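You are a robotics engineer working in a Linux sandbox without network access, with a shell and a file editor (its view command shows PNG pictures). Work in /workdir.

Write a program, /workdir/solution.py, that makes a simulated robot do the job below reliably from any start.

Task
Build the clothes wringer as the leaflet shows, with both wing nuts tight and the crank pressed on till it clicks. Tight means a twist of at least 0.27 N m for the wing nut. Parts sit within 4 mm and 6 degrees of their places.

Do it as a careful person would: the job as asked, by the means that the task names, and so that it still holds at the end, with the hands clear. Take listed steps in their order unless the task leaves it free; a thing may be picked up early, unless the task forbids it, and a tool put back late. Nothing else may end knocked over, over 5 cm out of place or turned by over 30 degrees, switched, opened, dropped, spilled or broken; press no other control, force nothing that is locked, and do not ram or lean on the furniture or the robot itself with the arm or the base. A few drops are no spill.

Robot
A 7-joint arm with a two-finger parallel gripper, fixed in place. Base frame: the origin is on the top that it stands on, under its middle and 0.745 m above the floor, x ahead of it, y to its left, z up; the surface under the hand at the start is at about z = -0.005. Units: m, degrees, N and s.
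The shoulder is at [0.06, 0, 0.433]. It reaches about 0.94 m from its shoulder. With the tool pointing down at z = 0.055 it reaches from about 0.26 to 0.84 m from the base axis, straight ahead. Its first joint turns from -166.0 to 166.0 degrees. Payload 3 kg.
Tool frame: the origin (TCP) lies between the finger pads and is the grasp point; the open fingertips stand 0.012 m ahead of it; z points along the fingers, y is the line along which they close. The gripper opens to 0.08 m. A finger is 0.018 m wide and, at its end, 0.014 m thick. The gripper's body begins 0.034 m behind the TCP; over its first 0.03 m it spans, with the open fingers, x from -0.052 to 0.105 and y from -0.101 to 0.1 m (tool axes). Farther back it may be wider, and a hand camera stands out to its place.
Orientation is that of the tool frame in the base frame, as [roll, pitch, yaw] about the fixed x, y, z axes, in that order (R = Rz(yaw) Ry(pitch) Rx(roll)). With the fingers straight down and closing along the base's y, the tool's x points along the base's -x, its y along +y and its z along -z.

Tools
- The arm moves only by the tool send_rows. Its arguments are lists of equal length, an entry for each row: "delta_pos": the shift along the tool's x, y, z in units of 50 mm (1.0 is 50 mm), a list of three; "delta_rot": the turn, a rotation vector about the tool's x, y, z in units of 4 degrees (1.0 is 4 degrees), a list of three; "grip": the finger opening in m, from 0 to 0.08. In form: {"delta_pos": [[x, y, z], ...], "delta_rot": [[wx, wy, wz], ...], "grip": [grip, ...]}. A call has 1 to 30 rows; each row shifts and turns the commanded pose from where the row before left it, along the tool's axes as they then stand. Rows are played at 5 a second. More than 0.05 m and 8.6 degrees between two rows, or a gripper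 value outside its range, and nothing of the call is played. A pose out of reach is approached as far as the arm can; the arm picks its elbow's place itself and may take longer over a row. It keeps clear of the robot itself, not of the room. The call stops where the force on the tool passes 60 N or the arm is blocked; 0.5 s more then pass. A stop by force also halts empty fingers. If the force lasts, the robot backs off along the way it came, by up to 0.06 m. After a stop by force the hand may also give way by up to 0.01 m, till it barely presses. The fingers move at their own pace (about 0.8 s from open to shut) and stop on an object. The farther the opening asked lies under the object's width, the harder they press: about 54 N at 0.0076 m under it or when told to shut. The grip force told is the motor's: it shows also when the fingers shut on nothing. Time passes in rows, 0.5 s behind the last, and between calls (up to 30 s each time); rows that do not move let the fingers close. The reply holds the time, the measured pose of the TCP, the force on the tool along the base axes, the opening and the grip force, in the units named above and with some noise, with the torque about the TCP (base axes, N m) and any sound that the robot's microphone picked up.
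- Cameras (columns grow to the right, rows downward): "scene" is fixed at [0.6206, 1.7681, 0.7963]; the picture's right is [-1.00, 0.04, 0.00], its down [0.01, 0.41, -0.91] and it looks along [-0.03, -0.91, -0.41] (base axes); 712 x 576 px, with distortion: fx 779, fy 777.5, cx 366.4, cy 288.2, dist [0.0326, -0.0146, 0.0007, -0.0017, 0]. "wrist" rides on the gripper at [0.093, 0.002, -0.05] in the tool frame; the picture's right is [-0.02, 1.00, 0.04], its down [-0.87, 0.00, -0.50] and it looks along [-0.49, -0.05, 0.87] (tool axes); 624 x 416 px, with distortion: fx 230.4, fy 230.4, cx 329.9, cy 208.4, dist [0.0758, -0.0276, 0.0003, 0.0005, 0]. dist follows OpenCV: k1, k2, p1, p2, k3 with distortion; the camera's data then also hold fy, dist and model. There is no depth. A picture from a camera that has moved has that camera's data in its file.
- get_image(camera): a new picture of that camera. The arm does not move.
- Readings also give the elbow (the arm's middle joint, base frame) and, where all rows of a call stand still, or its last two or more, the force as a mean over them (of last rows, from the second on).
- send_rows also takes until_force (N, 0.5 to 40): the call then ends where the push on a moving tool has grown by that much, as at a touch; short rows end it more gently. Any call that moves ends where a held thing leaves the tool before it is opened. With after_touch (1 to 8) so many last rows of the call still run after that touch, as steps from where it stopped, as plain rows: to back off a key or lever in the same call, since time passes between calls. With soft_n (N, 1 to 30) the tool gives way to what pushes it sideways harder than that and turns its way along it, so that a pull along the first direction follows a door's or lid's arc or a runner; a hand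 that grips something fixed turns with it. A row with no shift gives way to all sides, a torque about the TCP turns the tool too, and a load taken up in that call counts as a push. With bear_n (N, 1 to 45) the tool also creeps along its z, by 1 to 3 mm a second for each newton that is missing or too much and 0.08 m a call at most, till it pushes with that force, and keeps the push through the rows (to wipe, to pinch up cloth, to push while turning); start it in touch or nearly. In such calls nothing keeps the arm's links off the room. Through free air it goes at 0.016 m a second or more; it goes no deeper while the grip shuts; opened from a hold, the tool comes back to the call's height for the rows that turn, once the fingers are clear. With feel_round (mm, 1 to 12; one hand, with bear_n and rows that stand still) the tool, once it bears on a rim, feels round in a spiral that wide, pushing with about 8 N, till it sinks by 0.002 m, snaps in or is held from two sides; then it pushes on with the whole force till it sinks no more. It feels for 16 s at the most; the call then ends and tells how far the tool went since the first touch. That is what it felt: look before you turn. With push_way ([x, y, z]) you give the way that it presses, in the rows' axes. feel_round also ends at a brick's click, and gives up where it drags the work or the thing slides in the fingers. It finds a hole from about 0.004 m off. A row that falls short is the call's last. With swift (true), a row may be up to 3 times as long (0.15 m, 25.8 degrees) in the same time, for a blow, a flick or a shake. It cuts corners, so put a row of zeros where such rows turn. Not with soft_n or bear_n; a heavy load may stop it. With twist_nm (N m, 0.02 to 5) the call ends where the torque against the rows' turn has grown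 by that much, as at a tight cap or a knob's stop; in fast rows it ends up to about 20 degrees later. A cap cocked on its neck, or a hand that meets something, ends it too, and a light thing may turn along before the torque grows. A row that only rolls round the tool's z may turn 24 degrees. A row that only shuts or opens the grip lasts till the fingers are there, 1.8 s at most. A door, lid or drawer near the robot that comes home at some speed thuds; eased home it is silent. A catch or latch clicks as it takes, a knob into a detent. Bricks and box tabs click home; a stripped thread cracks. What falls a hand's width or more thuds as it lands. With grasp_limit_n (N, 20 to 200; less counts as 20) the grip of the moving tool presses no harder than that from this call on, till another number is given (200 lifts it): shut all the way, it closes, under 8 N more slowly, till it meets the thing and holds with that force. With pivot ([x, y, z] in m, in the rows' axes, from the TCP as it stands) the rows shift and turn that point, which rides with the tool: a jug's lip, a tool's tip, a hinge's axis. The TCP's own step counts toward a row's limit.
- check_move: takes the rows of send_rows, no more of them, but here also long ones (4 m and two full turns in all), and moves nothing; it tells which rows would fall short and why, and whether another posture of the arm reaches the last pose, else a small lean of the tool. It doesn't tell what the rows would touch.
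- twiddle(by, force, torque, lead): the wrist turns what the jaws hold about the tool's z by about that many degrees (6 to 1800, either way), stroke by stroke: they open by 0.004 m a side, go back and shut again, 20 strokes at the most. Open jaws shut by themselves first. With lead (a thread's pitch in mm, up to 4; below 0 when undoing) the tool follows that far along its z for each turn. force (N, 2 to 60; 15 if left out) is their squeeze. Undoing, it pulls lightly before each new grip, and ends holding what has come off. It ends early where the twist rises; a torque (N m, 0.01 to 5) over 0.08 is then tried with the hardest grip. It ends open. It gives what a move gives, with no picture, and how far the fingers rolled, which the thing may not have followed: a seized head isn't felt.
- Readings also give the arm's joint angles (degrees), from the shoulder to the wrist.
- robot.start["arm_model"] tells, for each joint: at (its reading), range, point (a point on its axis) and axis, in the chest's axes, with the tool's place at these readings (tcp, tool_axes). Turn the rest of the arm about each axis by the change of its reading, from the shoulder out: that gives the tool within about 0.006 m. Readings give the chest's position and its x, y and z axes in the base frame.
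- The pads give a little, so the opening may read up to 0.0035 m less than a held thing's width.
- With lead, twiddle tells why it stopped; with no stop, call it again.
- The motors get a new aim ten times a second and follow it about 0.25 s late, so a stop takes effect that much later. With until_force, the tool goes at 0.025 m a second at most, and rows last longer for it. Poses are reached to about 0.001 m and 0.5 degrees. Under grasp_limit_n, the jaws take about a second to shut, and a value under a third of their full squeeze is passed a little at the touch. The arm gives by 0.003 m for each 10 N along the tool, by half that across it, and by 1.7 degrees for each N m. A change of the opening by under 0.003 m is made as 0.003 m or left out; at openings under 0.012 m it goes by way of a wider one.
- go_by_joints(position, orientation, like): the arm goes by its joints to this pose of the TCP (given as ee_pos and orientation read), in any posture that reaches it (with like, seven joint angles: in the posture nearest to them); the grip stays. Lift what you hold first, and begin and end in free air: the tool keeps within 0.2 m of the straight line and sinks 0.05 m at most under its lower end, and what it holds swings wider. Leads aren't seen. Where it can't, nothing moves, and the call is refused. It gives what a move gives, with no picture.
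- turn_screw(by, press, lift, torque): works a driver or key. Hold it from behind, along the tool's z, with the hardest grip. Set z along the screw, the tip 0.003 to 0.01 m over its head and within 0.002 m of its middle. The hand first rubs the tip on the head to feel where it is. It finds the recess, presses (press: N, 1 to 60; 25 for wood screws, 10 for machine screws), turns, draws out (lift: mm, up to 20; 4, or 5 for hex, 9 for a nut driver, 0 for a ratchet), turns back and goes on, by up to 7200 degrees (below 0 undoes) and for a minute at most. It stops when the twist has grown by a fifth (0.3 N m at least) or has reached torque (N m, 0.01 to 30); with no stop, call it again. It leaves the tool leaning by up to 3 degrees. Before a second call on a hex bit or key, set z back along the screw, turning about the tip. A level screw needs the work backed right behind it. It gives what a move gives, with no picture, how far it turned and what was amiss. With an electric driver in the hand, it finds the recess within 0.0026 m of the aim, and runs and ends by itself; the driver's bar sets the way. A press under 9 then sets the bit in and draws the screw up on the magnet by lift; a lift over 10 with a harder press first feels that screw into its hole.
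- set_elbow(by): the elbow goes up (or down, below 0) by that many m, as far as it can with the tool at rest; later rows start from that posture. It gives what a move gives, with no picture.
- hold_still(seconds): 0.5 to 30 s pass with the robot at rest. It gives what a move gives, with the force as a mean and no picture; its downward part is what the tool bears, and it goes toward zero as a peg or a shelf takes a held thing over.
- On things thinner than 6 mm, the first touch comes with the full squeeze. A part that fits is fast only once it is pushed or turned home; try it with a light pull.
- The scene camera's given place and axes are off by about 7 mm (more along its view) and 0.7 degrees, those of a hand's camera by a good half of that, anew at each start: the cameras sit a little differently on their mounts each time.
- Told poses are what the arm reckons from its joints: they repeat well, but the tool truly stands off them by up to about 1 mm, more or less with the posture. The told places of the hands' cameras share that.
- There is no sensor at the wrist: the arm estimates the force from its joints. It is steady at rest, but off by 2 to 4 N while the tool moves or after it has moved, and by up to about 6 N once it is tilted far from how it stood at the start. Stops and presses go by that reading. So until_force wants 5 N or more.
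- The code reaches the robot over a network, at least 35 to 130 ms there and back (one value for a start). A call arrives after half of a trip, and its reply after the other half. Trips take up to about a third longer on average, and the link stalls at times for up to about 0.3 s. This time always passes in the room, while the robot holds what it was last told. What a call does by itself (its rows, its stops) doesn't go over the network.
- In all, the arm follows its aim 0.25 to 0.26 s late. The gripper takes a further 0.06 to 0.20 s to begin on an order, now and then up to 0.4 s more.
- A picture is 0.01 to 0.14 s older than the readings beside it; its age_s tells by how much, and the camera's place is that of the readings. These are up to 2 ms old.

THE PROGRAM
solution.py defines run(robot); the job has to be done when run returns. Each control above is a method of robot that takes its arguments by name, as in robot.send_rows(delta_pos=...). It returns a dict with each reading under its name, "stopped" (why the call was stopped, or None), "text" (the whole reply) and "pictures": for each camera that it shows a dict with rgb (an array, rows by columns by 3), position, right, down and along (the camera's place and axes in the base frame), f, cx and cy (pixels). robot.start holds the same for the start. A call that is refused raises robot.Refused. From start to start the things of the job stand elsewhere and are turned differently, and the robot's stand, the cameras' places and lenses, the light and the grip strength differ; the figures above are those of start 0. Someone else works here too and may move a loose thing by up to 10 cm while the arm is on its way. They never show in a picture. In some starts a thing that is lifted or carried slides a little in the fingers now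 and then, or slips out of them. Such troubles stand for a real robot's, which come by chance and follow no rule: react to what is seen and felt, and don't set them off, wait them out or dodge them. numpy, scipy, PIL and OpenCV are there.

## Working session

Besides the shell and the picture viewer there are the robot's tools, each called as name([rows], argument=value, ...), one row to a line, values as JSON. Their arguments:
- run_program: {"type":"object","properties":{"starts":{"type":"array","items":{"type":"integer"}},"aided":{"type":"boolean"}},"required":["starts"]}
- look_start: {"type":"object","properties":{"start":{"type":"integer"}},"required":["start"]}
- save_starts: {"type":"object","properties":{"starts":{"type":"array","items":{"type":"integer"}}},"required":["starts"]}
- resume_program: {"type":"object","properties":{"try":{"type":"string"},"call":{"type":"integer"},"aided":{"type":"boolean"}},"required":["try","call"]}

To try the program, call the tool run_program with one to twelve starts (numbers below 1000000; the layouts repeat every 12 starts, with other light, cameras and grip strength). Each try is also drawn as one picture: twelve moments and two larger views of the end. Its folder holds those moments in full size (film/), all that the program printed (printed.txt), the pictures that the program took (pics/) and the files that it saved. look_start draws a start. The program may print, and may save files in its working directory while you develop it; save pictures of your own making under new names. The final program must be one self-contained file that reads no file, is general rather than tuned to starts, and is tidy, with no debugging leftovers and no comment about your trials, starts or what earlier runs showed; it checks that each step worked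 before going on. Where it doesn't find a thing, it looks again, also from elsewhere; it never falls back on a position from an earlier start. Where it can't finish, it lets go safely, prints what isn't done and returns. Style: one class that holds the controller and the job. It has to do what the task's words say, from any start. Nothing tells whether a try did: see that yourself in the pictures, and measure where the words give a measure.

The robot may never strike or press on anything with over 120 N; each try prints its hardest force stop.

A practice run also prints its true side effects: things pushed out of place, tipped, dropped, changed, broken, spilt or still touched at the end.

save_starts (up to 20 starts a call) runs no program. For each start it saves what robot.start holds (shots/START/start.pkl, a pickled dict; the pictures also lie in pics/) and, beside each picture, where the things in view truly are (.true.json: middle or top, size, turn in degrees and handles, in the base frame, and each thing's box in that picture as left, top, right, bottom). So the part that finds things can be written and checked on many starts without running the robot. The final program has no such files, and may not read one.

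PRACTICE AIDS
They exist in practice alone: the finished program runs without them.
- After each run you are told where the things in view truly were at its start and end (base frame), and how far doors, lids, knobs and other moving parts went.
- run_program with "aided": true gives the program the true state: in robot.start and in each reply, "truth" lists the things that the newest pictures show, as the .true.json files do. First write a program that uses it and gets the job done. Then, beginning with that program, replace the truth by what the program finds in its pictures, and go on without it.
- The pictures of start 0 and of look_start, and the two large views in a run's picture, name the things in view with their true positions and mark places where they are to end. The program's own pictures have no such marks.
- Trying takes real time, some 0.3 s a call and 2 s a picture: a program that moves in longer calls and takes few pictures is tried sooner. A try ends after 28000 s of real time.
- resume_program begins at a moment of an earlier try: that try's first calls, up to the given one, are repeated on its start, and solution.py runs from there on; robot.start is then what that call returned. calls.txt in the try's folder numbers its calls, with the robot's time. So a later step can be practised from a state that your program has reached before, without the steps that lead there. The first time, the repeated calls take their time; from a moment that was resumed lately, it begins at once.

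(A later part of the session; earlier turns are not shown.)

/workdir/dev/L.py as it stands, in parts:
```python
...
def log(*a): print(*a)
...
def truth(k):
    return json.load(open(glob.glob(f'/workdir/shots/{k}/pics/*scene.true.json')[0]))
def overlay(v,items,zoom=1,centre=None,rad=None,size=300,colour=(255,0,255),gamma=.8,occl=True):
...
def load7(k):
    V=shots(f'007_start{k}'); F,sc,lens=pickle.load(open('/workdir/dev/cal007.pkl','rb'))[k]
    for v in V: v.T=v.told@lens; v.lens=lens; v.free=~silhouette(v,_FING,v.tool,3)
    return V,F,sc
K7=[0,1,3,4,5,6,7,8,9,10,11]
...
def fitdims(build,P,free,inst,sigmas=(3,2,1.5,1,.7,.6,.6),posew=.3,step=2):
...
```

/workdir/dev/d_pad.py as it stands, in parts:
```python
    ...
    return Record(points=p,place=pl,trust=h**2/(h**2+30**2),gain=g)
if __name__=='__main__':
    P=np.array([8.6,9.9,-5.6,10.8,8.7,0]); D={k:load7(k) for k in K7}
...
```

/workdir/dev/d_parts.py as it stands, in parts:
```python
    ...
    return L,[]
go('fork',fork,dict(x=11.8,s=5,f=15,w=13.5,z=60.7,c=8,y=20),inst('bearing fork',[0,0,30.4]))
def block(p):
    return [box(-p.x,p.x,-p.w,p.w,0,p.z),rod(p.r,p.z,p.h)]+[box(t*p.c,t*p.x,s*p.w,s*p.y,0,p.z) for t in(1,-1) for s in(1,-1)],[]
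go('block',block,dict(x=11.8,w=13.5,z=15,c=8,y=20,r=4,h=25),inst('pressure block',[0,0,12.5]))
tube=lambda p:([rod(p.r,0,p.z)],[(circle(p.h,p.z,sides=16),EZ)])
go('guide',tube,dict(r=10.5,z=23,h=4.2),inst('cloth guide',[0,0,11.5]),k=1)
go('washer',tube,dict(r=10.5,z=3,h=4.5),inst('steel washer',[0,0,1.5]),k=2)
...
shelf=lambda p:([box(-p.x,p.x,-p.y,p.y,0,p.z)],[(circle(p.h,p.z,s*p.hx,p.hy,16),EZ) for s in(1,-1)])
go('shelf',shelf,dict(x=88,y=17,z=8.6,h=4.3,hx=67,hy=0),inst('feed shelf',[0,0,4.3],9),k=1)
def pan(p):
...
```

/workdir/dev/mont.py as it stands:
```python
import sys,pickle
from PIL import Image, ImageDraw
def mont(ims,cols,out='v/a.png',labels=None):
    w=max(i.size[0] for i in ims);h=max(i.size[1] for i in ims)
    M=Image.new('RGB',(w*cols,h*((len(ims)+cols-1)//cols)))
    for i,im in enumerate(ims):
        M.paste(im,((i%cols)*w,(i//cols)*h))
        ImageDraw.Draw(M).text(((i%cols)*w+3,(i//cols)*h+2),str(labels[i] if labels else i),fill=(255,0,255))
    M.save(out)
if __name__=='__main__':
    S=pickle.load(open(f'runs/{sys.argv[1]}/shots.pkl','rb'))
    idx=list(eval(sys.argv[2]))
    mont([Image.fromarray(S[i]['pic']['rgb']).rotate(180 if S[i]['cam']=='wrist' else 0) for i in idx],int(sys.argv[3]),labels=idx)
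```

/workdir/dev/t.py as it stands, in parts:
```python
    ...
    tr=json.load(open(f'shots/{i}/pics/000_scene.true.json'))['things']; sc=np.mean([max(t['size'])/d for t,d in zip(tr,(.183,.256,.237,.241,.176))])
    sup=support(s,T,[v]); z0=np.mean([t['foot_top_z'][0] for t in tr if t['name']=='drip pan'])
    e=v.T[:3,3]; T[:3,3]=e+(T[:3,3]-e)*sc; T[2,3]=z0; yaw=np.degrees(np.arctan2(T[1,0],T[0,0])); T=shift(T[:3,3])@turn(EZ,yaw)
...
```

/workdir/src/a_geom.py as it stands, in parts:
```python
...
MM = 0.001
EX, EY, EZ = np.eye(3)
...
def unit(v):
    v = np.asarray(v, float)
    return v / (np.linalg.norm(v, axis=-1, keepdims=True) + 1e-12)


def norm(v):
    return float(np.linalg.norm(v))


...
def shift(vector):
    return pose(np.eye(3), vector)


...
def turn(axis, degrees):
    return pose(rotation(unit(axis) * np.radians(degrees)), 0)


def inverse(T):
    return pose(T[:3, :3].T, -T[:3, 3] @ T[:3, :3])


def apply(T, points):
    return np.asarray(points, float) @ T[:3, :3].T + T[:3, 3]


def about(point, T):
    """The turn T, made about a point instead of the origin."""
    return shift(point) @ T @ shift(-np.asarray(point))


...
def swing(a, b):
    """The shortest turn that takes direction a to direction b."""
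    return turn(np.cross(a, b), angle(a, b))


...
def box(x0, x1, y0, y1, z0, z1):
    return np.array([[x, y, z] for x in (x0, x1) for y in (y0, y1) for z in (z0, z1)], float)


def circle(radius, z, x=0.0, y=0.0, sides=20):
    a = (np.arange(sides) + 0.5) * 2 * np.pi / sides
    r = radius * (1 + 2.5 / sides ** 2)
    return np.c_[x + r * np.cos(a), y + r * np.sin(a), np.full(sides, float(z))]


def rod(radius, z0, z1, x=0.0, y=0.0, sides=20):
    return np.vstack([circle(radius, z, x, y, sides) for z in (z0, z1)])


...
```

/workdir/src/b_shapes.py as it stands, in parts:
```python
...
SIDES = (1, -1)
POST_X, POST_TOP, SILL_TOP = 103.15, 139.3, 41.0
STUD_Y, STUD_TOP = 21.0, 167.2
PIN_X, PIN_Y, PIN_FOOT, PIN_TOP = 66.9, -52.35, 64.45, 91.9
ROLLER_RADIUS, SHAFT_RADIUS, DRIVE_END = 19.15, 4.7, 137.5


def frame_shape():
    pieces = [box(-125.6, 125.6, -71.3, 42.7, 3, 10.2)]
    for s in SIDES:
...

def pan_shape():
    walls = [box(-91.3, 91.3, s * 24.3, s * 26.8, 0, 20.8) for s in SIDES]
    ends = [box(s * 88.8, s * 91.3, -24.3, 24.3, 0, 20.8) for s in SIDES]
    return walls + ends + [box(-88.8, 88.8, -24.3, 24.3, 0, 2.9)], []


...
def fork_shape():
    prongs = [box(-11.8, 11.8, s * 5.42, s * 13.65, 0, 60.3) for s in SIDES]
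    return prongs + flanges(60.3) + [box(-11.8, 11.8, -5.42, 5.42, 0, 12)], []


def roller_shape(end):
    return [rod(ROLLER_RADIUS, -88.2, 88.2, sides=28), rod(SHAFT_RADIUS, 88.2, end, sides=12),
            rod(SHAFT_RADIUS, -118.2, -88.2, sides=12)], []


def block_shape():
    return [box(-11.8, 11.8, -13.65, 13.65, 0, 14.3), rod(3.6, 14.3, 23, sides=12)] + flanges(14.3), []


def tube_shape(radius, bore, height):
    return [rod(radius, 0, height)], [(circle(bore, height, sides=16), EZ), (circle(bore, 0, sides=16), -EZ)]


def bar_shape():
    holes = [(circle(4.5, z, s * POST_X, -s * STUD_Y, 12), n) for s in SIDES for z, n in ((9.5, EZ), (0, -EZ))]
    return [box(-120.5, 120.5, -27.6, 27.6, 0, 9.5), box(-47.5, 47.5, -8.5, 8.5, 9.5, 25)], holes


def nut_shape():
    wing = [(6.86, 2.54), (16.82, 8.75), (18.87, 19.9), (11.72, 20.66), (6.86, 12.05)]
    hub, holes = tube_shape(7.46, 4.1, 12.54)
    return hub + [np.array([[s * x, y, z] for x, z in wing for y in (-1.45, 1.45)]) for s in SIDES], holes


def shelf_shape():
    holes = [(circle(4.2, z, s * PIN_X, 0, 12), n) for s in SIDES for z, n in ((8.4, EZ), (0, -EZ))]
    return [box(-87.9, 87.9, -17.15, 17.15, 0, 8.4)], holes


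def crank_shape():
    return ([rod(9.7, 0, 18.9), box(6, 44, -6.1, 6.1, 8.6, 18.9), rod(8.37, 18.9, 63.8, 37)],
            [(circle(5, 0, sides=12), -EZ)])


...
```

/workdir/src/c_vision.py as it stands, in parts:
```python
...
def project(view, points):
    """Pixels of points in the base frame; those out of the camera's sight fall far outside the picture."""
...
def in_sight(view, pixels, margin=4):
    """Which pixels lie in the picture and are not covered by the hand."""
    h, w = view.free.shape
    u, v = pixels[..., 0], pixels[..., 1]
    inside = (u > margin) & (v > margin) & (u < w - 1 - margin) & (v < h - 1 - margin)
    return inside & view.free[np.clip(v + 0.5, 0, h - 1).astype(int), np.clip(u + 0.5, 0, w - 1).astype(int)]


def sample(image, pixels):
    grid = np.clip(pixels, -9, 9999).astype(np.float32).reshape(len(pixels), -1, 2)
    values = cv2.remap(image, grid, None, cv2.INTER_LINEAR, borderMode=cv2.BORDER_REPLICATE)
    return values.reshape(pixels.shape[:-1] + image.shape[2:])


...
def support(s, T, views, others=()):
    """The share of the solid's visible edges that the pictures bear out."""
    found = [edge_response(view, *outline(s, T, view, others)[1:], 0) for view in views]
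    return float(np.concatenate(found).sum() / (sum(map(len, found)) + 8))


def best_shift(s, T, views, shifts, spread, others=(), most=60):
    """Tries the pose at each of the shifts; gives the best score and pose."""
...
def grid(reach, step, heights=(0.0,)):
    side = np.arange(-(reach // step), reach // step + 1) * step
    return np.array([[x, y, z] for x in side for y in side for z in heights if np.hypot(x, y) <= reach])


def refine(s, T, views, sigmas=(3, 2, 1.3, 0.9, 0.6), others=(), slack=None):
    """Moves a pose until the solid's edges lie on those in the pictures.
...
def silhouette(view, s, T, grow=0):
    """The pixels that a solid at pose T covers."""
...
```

View /workdir/v/a.png

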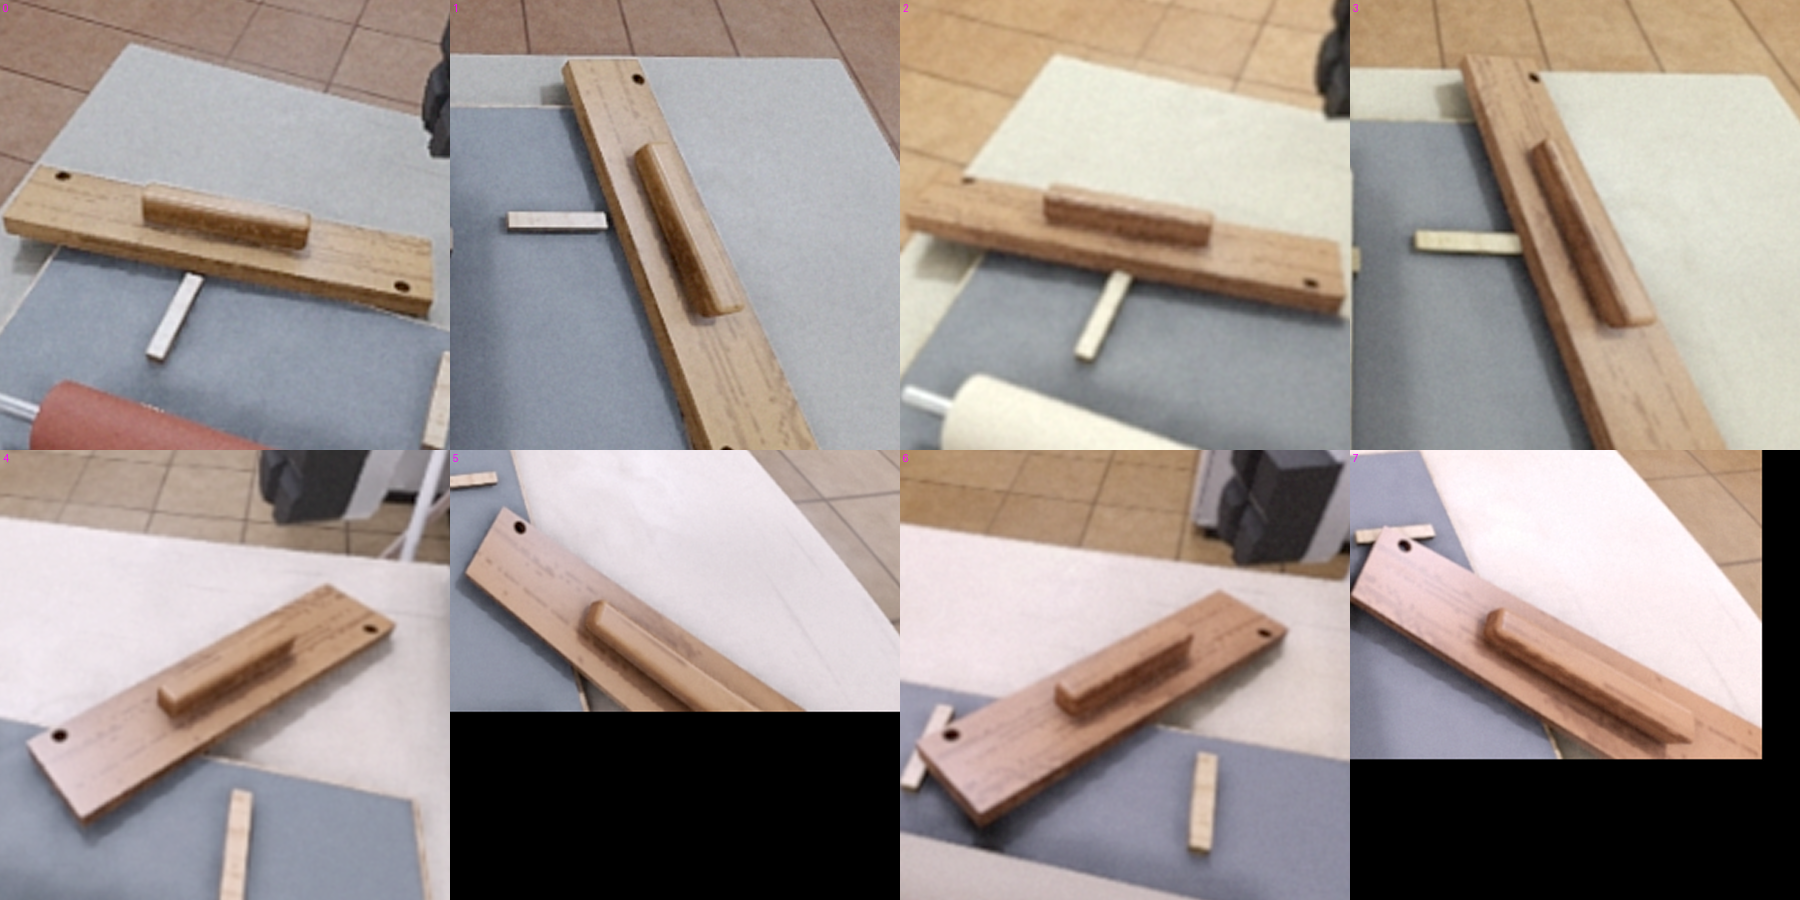

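```bash
cd /workdir && python - <<'EOF'
p='src/b_shapes.py'; s=open(p).read()
a=s.index('def bar_shape'); b=s.index('def nut_shape')
s=s[:a]+'''def bar_shape():
    holes = [(circle(4.5, z, s * POST_X, -s * STUD_Y, 12), n) for s in SIDES for z, n in ((BAR_THICK, EZ), (0, -EZ))]
    handle = np.vstack([box(-48, 48, -8.5, 8.5, BAR_THICK, 26), box(-45, 45, -5.5, 5.5, 28.9, 29)])
    return [box(-120.5, 120.5, -27.6, 27.6, 0, BAR_THICK), handle], holes


'''+s[b:]
s=s.replace('ROLLER_RADIUS, SHAFT_RADIUS, DRIVE_END = 19.15, 4.7, 137.5\n','ROLLER_RADIUS, SHAFT_RADIUS, DRIVE_END = 19.15, 4.7, 137.5\nBAR_THICK = 11.5\nBOARD_TOP, BOARD_X, BOARD_Y = -0.5, (-406.0, 406.0), (-215.4, 91.4)\nTABLE_TOP = -10.0\n')
s=s.replace('def pan_shape','''def rests_shape():
    """The battens, chocks and pegs on the kit's board."""
    spots = [(-357.7, 9.7, 28.4, 4.9), (-357.7, -133.1, 28.4, 4.9), (109.6, -176.6, 4.7, 20.7), (195.5, -176.6, 4.7, 20.7),
             (193.6, -109.8, 5.5, 9.4), (381.4, -95.7, 3.7, 13.3), (381.4, -171.7, 3.7, 13.3)]
    spots += [(x + s * 21, y, 5, 7) for x in (-195, -273) for y in (-3.5, -120) for s in SIDES]
    return ([box(x - a, x + a, y - b, y + b, BOARD_TOP, 7.4) for x, y, a, b in spots]
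            + [rod(3.7, BOARD_TOP, 10.5, 381.4, y, 12) for y in (54, -19.4)]), []


def pan_shape''')
open(p,'w').write(s)
EOF
cat > src/b_tkinds.py <<'EOF'


def kit(scale):
    """The kinds of part. rests: which way is down, in the part's axes, and the turn after which it looks the same."""
    upright, on_side, still = (-EZ, 180), (EX, 180), (-EZ, 1)
    table = {
        "pan": (1, pan_shape(), [upright]),
        "top roller": (1, roller_shape(118.2), [on_side]),
        "drive roller": (1, roller_shape(DRIVE_END), [(EX, 360)]),
        "bar": (1, bar_shape(), [upright]),
        "shelf": (1, shelf_shape(), [upright]),
        "fork": (2, fork_shape(), [upright, (EX, 360), (EY, 360), (EZ, 180)]),
        "guide": (2, tube_shape(10.43, 4.1, 22.8), [still, on_side]),
        "crank": (1, crank_shape(), [(-EZ, 360), (EY, 360), (-EY, 360)]),
        "nut": (2, nut_shape(), [(unit([0, 1, 0.3]), 360), upright]),
        "block": (2, block_shape(), [upright, (EX, 360), (EY, 360)]),
        "washer": (2, tube_shape(10.58, 4.1, 3.0), [still]),
        "spring": (2, tube_shape(7.5, 5.25, 21.0), [still, on_side])}
    kinds = {}
    for name, (count, shape, rests) in table.items():
        large = np.ptp(np.vstack(shape[0]), axis=0).max() > 100
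        kinds[name] = Record(name=name, count=count, rests=rests, large=large,
                             solid=solid(*shape, step=4 if large else 2, scale=scale))
    return kinds
EOF
cat >> src/d_find.py <<'EOF'


def views_of(place, radius, views, count=5):
    """The nearest views that show most of a ball."""
    rim = place + np.array([EX, EY, -EX, -EY, 0 * EZ]) * radius * 0.7
    shown = [v for v in views if in_sight(v, project(v, rim)).sum() >= 4 and norm(v.T[:3, 3] - place) < 0.35 + 2 * radius]
    return sorted(shown, key=lambda v: norm(v.T[:3, 3] - place))[:count]


def polish(s, starts, views, others):
    """The best supported pose reached from the given ones, also by tipping the best of them this way and that."""
    def fitted(T):
        T = refine(s, T, views, (2.5, 2, 1.5, 1, 0.7), others)
        return support(s, T, views, others), T

    best = max(map(fitted, starts), key=lambda found: found[0])
    for _ in range(3):
        T = best[1]
        arms = np.ptp(s.corners, axis=0)
        tipped = [T @ about(s.middle, turn(axis, sign * min(16, 0.9 / np.delete(arms, k).max())))
                  for k, axis in enumerate(np.eye(3)) for sign in SIDES]
        other = max(map(fitted, tipped), key=lambda found: found[0])
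        settled, best = other[0] < best[0] + 0.015, max(best, other, key=lambda found: found[0])
        if settled:
            break
    return best


def rough_poses(kind, place, views, others, reach, floors):
    """Scored poses, best first, of a part that rests near a place on one of the floors (heights)."""
    s, found = kind.solid, []
    step = 4 * MM if kind.large else 2 * MM
    shifts = grid(reach, step, floors)
    for down, period in kind.rests:
        lying = swing(down, -EZ)
        lying = shift(-np.r_[apply(lying, s.middle)[:2], apply(lying, s.corners)[:, 2].min()]) @ lying
        for heading in range(0, period, 5 if kind.large else 12):
            T = shift(place * [1, 1, 0] + EZ * np.mean(floors)) @ turn(EZ, heading) @ lying
            found.append(best_shift(s, T, views, shifts - EZ * np.mean(floors), 3 if kind.large else 2, others, 40))
    return sorted(found, key=lambda f: -f[0])
EOF
cat > dev/t_find0.py <<'EOF'
from L import *
NM={'drip pan':'pan','top bar':'bar','feed shelf':'shelf','bearing fork':'fork','pressure block':'block','cloth guide':'guide'}
def nm(t): return NM.get(t['name'],t['name'].split()[-1] if 'roller' not in t['name'] else t['name'])
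if __name__=='__main__':
  for k in map(int,sys.argv[1:]):
    V,F,sc=load7(k); KK=kit(sc); fr=[(solid(*frame_shape(),step=5,scale=sc),F)]; R=[]; t0=time.process_time(); line=''
    for t in truth(k)['things']:
        kd=KK[nm(t)]; c=np.array(t['centre']); W=views_of(c,kd.solid.radius,V)
        r=rough_poses(kd,c,W[:4],fr,.008,F[2,3]+np.array([-10,-5,-.5,3.5,7.5])*MM)
        sup,T=polish(kd.solid,[x[1] for x in r[:5]],W,fr); R.append((kd.name,T,sup))
        line+=f"{kd.name} {sup:.2f} {((apply(T,kd.solid.middle)-c)/MM).round(0).astype(int)}; ".replace('  ',' ')
    print(k,round(time.process_time()-t0),line); pickle.dump(R,open(f'dev/fit0_{k}.pkl','wb'))
EOF
cd dev; export OMP_NUM_THREADS=1 OPENBLAS_NUM_THREADS=1; (python t_find0.py 0 1 3 4 5 6 > /tmp/o1 2>&1 &  python t_find0.py 7 8 9 10 11 >/tmp/o2 2>&1; wait); cat /tmp/o1 /tmp/o2
```

```text
0 6 pan 0.65 [0 0 0]; drive roller 0.67 [1 0 1]; top roller 0.70 [ 0 -1 0]; bar 0.64 [ 1 0 -1]; shelf 0.77 [0 0 1]; fork 0.64 [1 0 0]; block 0.49 [1 0 0]; spring 0.39 [-1 0 -1]; guide 0.70 [0 0 1]; washer 0.66 [0 0 1]; fork 0.63 [0 0 0]; block 0.54 [0 0 1]; spring 0.44 [ 0 -1 -1]; guide 0.77 [ 0 -1 1]; washer 0.67 [0 0 1]; crank 0.60 [1 0 0]; 
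Traceback (most recent call last):
  File "/workdir/dev/t_find0.py", line 12, in <module>
    print(k,round(time.process_time()-t0),line); pickle.dump(R,open(f'dev/fit0_{k}.pkl','wb'))
                                                               ~~~~^^^^^^^^^^^^^^^^^^^^^^^^^^
FileNotFoundError: [Errno 2] No such file or directory: 'dev/fit0_0.pkl'
7 7 pan 0.67 [-1 0 -2]; drive roller 0.65 [-1 1 1]; top roller 0.70 [-1 0 1]; bar 0.62 [-1 1 1]; shelf 0.75 [-1 0 0]; fork 0.67 [-1 0 1]; block 0.55 [0 0 0]; spring 0.42 [0 0 0]; guide 0.55 [0 0 1]; washer 0.66 [-1 0 1]; fork 0.63 [-1 0 0]; block 0.52 [-1 0 0]; spring 0.43 [ 0 1 -2]; guide 0.77 [0 0 1]; washer 0.60 [-1 0 0]; crank 0.59 [-2 1 0]; 
Traceback (most recent call last):
  File "/workdir/dev/t_find0.py", line 12, in <module>
    print(k,round(time.process_time()-t0),line); pickle.dump(R,open(f'dev/fit0_{k}.pkl','wb'))
                                                               ~~~~^^^^^^^^^^^^^^^^^^^^^^^^^^
FileNotFoundError: [Errno 2] No such file or directory: 'dev/fit0_7.pkl'
```

```bash
cd /workdir; cat > dev/par.sh <<'EOF'
export OMP_NUM_THREADS=1 OPENBLAS_NUM_THREADS=1; cd /workdir; (python $1 0 1 3 4 5 6 > /tmp/o1 2>&1 &  python $1 7 8 9 10 11 >/tmp/o2 2>&1; wait); cat /tmp/o1 /tmp/o2
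EOF
sh dev/par.sh dev/t_find0.py | sed 's/\[ *-\?[01] *-\?[01] *-\?[01]\]//g'
cat > dev/d_bar.py <<'EOF'
from L import *
D={k:load7(k) for k in K7}; R={k:pickle.load(open(f'dev/fit0_{k}.pkl','rb')) for k in K7}
def I(name,r): return [Record(T=T,views=views_of(T[:3,3],r,D[k][0]),scale=D[k][2],k=k) for k in K7 for n,T,s in R[k] if n==name]
def bar(p):
    holes = [(circle(p.hr, z, s * p.hx, -s * p.hy, 12), n) for s in SIDES for z, n in ((p.t, EZ), (0, -EZ))]
    return [box(-p.l,p.l,-p.w,p.w,0,p.t),np.vstack([box(-p.a,p.a,-p.b,p.b,p.t,p.h-2),box(2-p.a,p.a-2,2-p.b,p.b-2,p.h-.1,p.h)])],holes
if __name__=='__main__':
    P=dict(hr=4.5,hx=103.15,hy=21,t=11.5,l=120.5,w=27.6,a=48,b=8.5,h=29); fitdims(bar,P,list(P),I('bar',.12))
    for name,P in (('washer',dict(r=10.58,b=4.1,h=3)),('guide',dict(r=10.43,b=4.1,h=22.8)),('spring',dict(r=7.5,b=5.25,h=21))):
        J=I(name,.02); fitdims(lambda p:tube_shape(p.r,p.b,p.h),P,list(P),J); print(np.array([apply(inverse(D[o.k][1]),o.T[:3,3])[2]/MM for o in J]).round(1))
    for name in ('block','fork'): print(np.array([apply(inverse(D[o.k][1]),o.T[:3,3])[2]/MM for o in I(name,.02)]).round(1))
    print(np.array([-o.T[2,:3] for o in I('crank',.02)]))
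EOF
python dev/d_bar.py
```

```text
0 7 pan 0.65 ; drive roller 0.67 ; top roller 0.70 ; bar 0.64 ; shelf 0.77 ; fork 0.64 ; block 0.49 ; spring 0.39 ; guide 0.70 ; washer 0.66 ; fork 0.63 ; block 0.54 ; spring 0.44 ; guide 0.77 ; washer 0.67 ; crank 0.60 ; 
1 6 pan 0.65 ; drive roller 0.66 [0 0 2]; top roller 0.66 ; bar 0.58 ; shelf 0.71 ; fork 0.64 ; block 0.40 ; spring 0.38 ; guide 0.76 ; washer 0.66 ; fork 0.57 ; block 0.46 ; spring 0.35 [ 2 -3 -1]; guide 0.62 ; washer 0.61 ; crank 0.52 ; 
3 7 pan 0.66 [ 1 0 -2]; drive roller 0.68 ; top roller 0.68 ; bar 0.48 [-2 2 -7]; shelf 0.72 ; fork 0.59 ; block 0.39 ; spring 0.35 [ 0 0 -3]; guide 0.74 ; washer 0.74 ; fork 0.62 ; block 0.46 ; spring 0.42 [ 2 -4 0]; guide 0.78 ; washer 0.67 ; crank 0.54 ; 
4 6 pan 0.62 ; drive roller 0.64 ; top roller 0.66 ; bar 0.70 ; shelf 0.75 ; fork 0.62 ; block 0.49 ; spring 0.46 ; guide 0.78 ; washer 0.64 ; fork 0.64 ; block 0.49 ; spring 0.46 ; guide 0.65 ; washer 0.54 ; crank 0.58 ; 
5 7 pan 0.68 [ 1 0 -2]; drive roller 0.66 ; top roller 0.65 ; bar 0.57 ; shelf 0.68 ; fork 0.61 ; block 0.51 ; spring 0.46 ; guide 0.80 ; washer 0.70 ; fork 0.62 ; block 0.48 ; spring 0.47 ; guide 0.76 ; washer 0.63 ; crank 0.58 ; 
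6 6 pan 0.63 ; drive roller 0.69 ; top roller 0.73 ; bar 0.67 ; shelf 0.79 ; fork 0.59 ; block 0.50 ; spring 0.49 ; guide 0.78 ; washer 0.65 ; fork 0.64 ; block 0.49 ; spring 0.46 ; guide 0.78 ; washer 0.58 ; crank 0.63 ; 
7 6 pan 0.67 [-1 0 -2]; drive roller 0.65 ; top roller 0.70 ; bar 0.62 ; shelf 0.75 ; fork 0.67 ; block 0.55 ; spring 0.42 ; guide 0.55 ; washer 0.66 ; fork 0.63 ; block 0.52 ; spring 0.43 [ 0 1 -2]; guide 0.77 ; washer 0.60 ; crank 0.59 [-2 1 0]; 
8 6 pan 0.66 ; drive roller 0.67 ; top roller 0.72 ; bar 0.64 [2 0 0]; shelf 0.76 ; fork 0.69 ; block 0.50 ; spring 0.50 ; guide 0.71 ; washer 0.67 ; fork 0.66 ; block 0.57 ; spring 0.53 ; guide 0.81 ; washer 0.65 ; crank 0.63 ; 
9 6 pan 0.71 ; drive roller 0.62 ; top roller 0.67 ; bar 0.55 [-2 1 3]; shelf 0.73 ; fork 0.64 ; block 0.45 ; spring 0.50 ; guide 0.70 ; washer 0.65 ; fork 0.65 ; block 0.51 ; spring 0.47 ; guide 0.76 ; washer 0.64 ; crank 0.56 ; 
10 6 pan 0.67 ; drive roller 0.68 ; top roller 0.72 ; bar 0.58 ; shelf 0.78 ; fork 0.63 ; block 0.49 ; spring 0.44 ; guide 0.80 ; washer 0.70 ; fork 0.67 ; block 0.46 ; spring 0.39 ; guide 0.79 ; washer 0.66 ; crank 0.60 ; 
11 7 pan 0.68 ; drive roller 0.71 ; top roller 0.73 ; bar 0.46 ; shelf 0.72 ; fork 0.67 ; block 0.52 ; spring 0.38 [ 0 -1 -3]; guide 0.79 ; washer 0.68 ; fork 0.62 ; block 0.52 ; spring 0.38 [ 1 -1 -3]; guide 0.77 ; washer 0.60 ; crank 0.62 ; 
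w 0.554 rms 0.454 {'hr': 3.72, 'hx': 103.09, 'hy': 20.79, 't': 11.3, 'l': 120.48, 'w': 27.64, 'a': 46.45, 'b': 8.0, 'h': 28.33}
w 0.734 rms 0.274 {'r': 10.66, 'b': 3.84, 'h': 0.11}
[10.6 10.3 10.2 10.  11.  11.1 11.8 11.7 10.8 10.8 10.6 10.5  9.6  9.4  9.7  9.6 10.2 10.2 11.  10.6 10.3 10.4]
w 0.707 rms 0.381 {'r': 10.5, 'b': 3.63, 'h': 22.19}
[  0.3   0.6   0.9  -0.9   1.    1.5   1.8   1.3   1.6   0.7   0.3  -0.1   0.9   0.6  -9.3   0.1 -10.   -0.    1.1   1.2   0.7   0.9]
w 0.573 rms 0.506 {'r': 4.78, 'b': 4.78, 'h': 22.81}
[-12.2  -2.2 -11.9 -10.5 -14.9  -9.4 -11.5  -1.5 -11.6 -10.6 -12.5 -12.5 -11.6 -12.1  -2.9 -12.1  -2.8  -6.5 -11.1 -12.1 -11.7 -15.1]
[-4.5  0.8  0.7  0.4  0.5  1.2  0.9  1.6  0.5  1.5 -4.9  0.9  0.2  0.3 -0.   0.1  0.5  0.2  1.1  1.5 -4.2 -8.8]
[-0.4 -0.1  0.2 -8.8  0.8  0.9  0.3  0.9  0.6  0.3 -0.2 -0.4  2.6  0.1 -0.3 -0.2 -0.4  0.3  0.5  0.6  0.2  0. ]
[[ 0.02 -1.    0.02]
 [ 0.02 -1.    0.  ]
 [ 0.05 -1.   -0.01]
 [-0.   -0.   -1.  ]
 [ 0.05 -1.    0.01]
 [ 0.28 -0.96  0.01]
 [ 0.08 -0.99  0.14]
 [ 0.   -0.   -1.  ]
 [-0.   -0.   -1.  ]
 [ 0.05 -1.   -0.02]
 [ 0.12 -0.96 -0.27]]
```

```bash
cd /workdir; python - <<'EOF'
p='src/b_shapes.py'; s=open(p).read()
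s=s.replace('box(-48, 48, -8.5, 8.5, BAR_THICK, 26), box(-45, 45, -5.5, 5.5, 28.9, 29)','box(-46.5, 46.5, -8.1, 8.1, BAR_THICK, 26.5), box(-44.5, 44.5, -6.1, 6.1, 28.4, 28.5)').replace('circle(4.5, z, s * POST_X','circle(4.0, z, s * POST_X').replace('BAR_THICK = 11.5','BAR_THICK = 11.4')
open(p,'w').write(s)
EOF
cat > /tmp/t.py <<'EOF'
import sys; sys.path.insert(0,'/workdir/dev')
from L import *
S={}
for k in K7:
    V,F,sc=load7(k); KK=kit(sc); R=pickle.load(open(f'dev/fit0_{k}.pkl','rb')); A={}
    X,Y=np.meshgrid(np.arange(-400,400,10),np.arange(-210,90,10)); P=apply(F,np.c_[X.ravel(),Y.ravel(),0*X.ravel()]*MM)
    Pt=apply(F,np.array([[x,y,-10] for x in range(-450,520,10) for y in (-240,110,120)])*MM); ms=[]
    for v in V:
        c=np.log(v.rgb.astype(np.float32)+8); px=project(v,P); m=np.median(sample(c,px[in_sight(v,px)]),0); c=c-m; ms.append(m)
        f=np.stack([c[...,0]-c[...,1],c[...,1]-c[...,2],c[...,1]],-1); px=project(v,Pt); A.setdefault('table',[]).append(sample(f,px[in_sight(v,px)]))
        for n,T,s in R:
            if norm(v.T[:3,3]-T[:3,3])<.38: A.setdefault(n,[]).append(f[(cv2.erode(silhouette(v,KK[n].solid,T).astype(np.uint8),np.ones((3,3)))>0)&v.free])
        A.setdefault('rests',[]).append(f[(cv2.erode(silhouette(v,solid(rests_shape()[0][4:5],scale=sc),F).astype(np.uint8),np.ones((3,3)))>0)&v.free])
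    if k in (0,5): print(np.exp(ms).round().T)
    for n in A: S.setdefault(n,[]).append(np.percentile(np.vstack(A[n]),[15,50,85],axis=0))
for n in S:
    a=np.array(S[n]); print(f'{n:13}','lo',a[:,0].min(0),'med',a[:,1].min(0),a[:,1].max(0),'hi',a[:,2].max(0))
EOF
python /tmp/t.py
```

```text
[[118. 106. 124. 114. 121. 119. 111. 114. 108. 127. 115. 124. 131. 118. 126.]
 [125. 114. 123. 117. 128. 133. 117. 123. 114. 135. 124. 134. 139. 126. 133.]
 [133. 123. 140. 134. 141. 145. 131. 137. 126. 148. 138. 147. 153. 141. 147.]]
[[ 99.  95. 126. 105. 101.  91.  96.  90. 102. 103.  96. 100. 110. 101. 107.]
 [113. 108. 131. 121. 113. 113. 108. 107. 119. 119. 112. 119. 128. 117. 126.]
 [110. 109. 125. 123. 117. 114. 105. 112. 123. 122. 118. 124. 129. 119. 124.]]
table         lo [ 0.    0.04 -0.14] med [0.06 0.07 0.28] [0.1  0.13 0.56] hi [0.14 0.18 0.68]
shelf         lo [ 0.06  0.11 -0.05] med [0.08 0.19 0.31] [0.15 0.26 0.55] hi [0.19 0.31 0.68]
fork          lo [ 0.34  0.09 -2.11] med [ 0.44  0.18 -1.32] [ 0.6   0.61 -0.87] hi [ 0.75  0.8  -0.15]
block         lo [-0.04 -0.09 -2.  ] med [ 0.   -0.06 -1.29] [ 0.05  0.02 -0.85] hi [ 0.13  0.12 -0.46]
guide         lo [ 0.09  0.27 -1.33] med [ 0.13  0.64 -0.16] [0.26 1.06 0.35] hi [0.53 1.62 0.67]
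washer        lo [-0.   -0.01  0.01] med [0.02 0.02 0.24] [0.07 0.07 0.44] hi [0.1  0.13 0.74]
spring        lo [ 0.01 -0.01 -0.63] med [0.04 0.03 0.01] [0.07 0.07 0.19] hi [0.11 0.13 0.43]
crank         lo [-0.02 -0.04 -1.7 ] med [ 0.06  0.02 -0.84] [ 0.34  0.47 -0.32] hi [0.53 0.81 0.12]
rests         lo [ 0.07  0.01 -1.77] med [ 0.1   0.15 -0.89] [0.22 0.26 0.44] hi [0.48 0.5  0.55]
pan           lo [-0.75 -0.83 -1.59] med [-0.44 -0.48 -0.41] [-0.21 -0.25 -0.03] hi [-0.08 -0.16  0.16]
drive roller  lo [-0.06  0.06  0.01] med [0.03 0.09 0.33] [0.08 0.15 0.64] hi [0.13 0.19 0.68]
top roller    lo [ 0.46  0.05 -0.95] med [ 0.55  0.09 -0.56] [ 0.81  0.37 -0.26] hi [ 1.    0.46 -0.1 ]
bar           lo [ 0.1   0.1  -0.74] med [0.18 0.18 0.05] [0.32 0.49 0.26] hi [0.53 0.8  0.45]
```

```bash
cd /workdir; cat > /tmp/t.py <<'EOF'
import sys; sys.path.insert(0,'/workdir/dev')
from L import *
ims=[]
for k in (1,3,11,6):
    V,F,sc=load7(k); t=[t for t in truth(k)['things'] if 'spring' in t['name']][1]; c=np.array(t['centre'])
    for v in views_of(c,.01,V,4):
        ims.append(overlay(v,[],centre=c,rad=.035,size=230))
        g=v.tone[...,0]; e=np.hypot(cv2.Sobel(g,-1,1,0),cv2.Sobel(g,-1,0,1))/8; e=cv2.medianBlur(np.clip(e*20,0,255).astype(np.uint8),11)
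        v.rgb=np.dstack([e]*3); ims.append(overlay(v,[],centre=c,rad=.035,size=230,gamma=1))
mont(ims,8)
EOF
python /tmp/t.py
```

```text
(no output)
```

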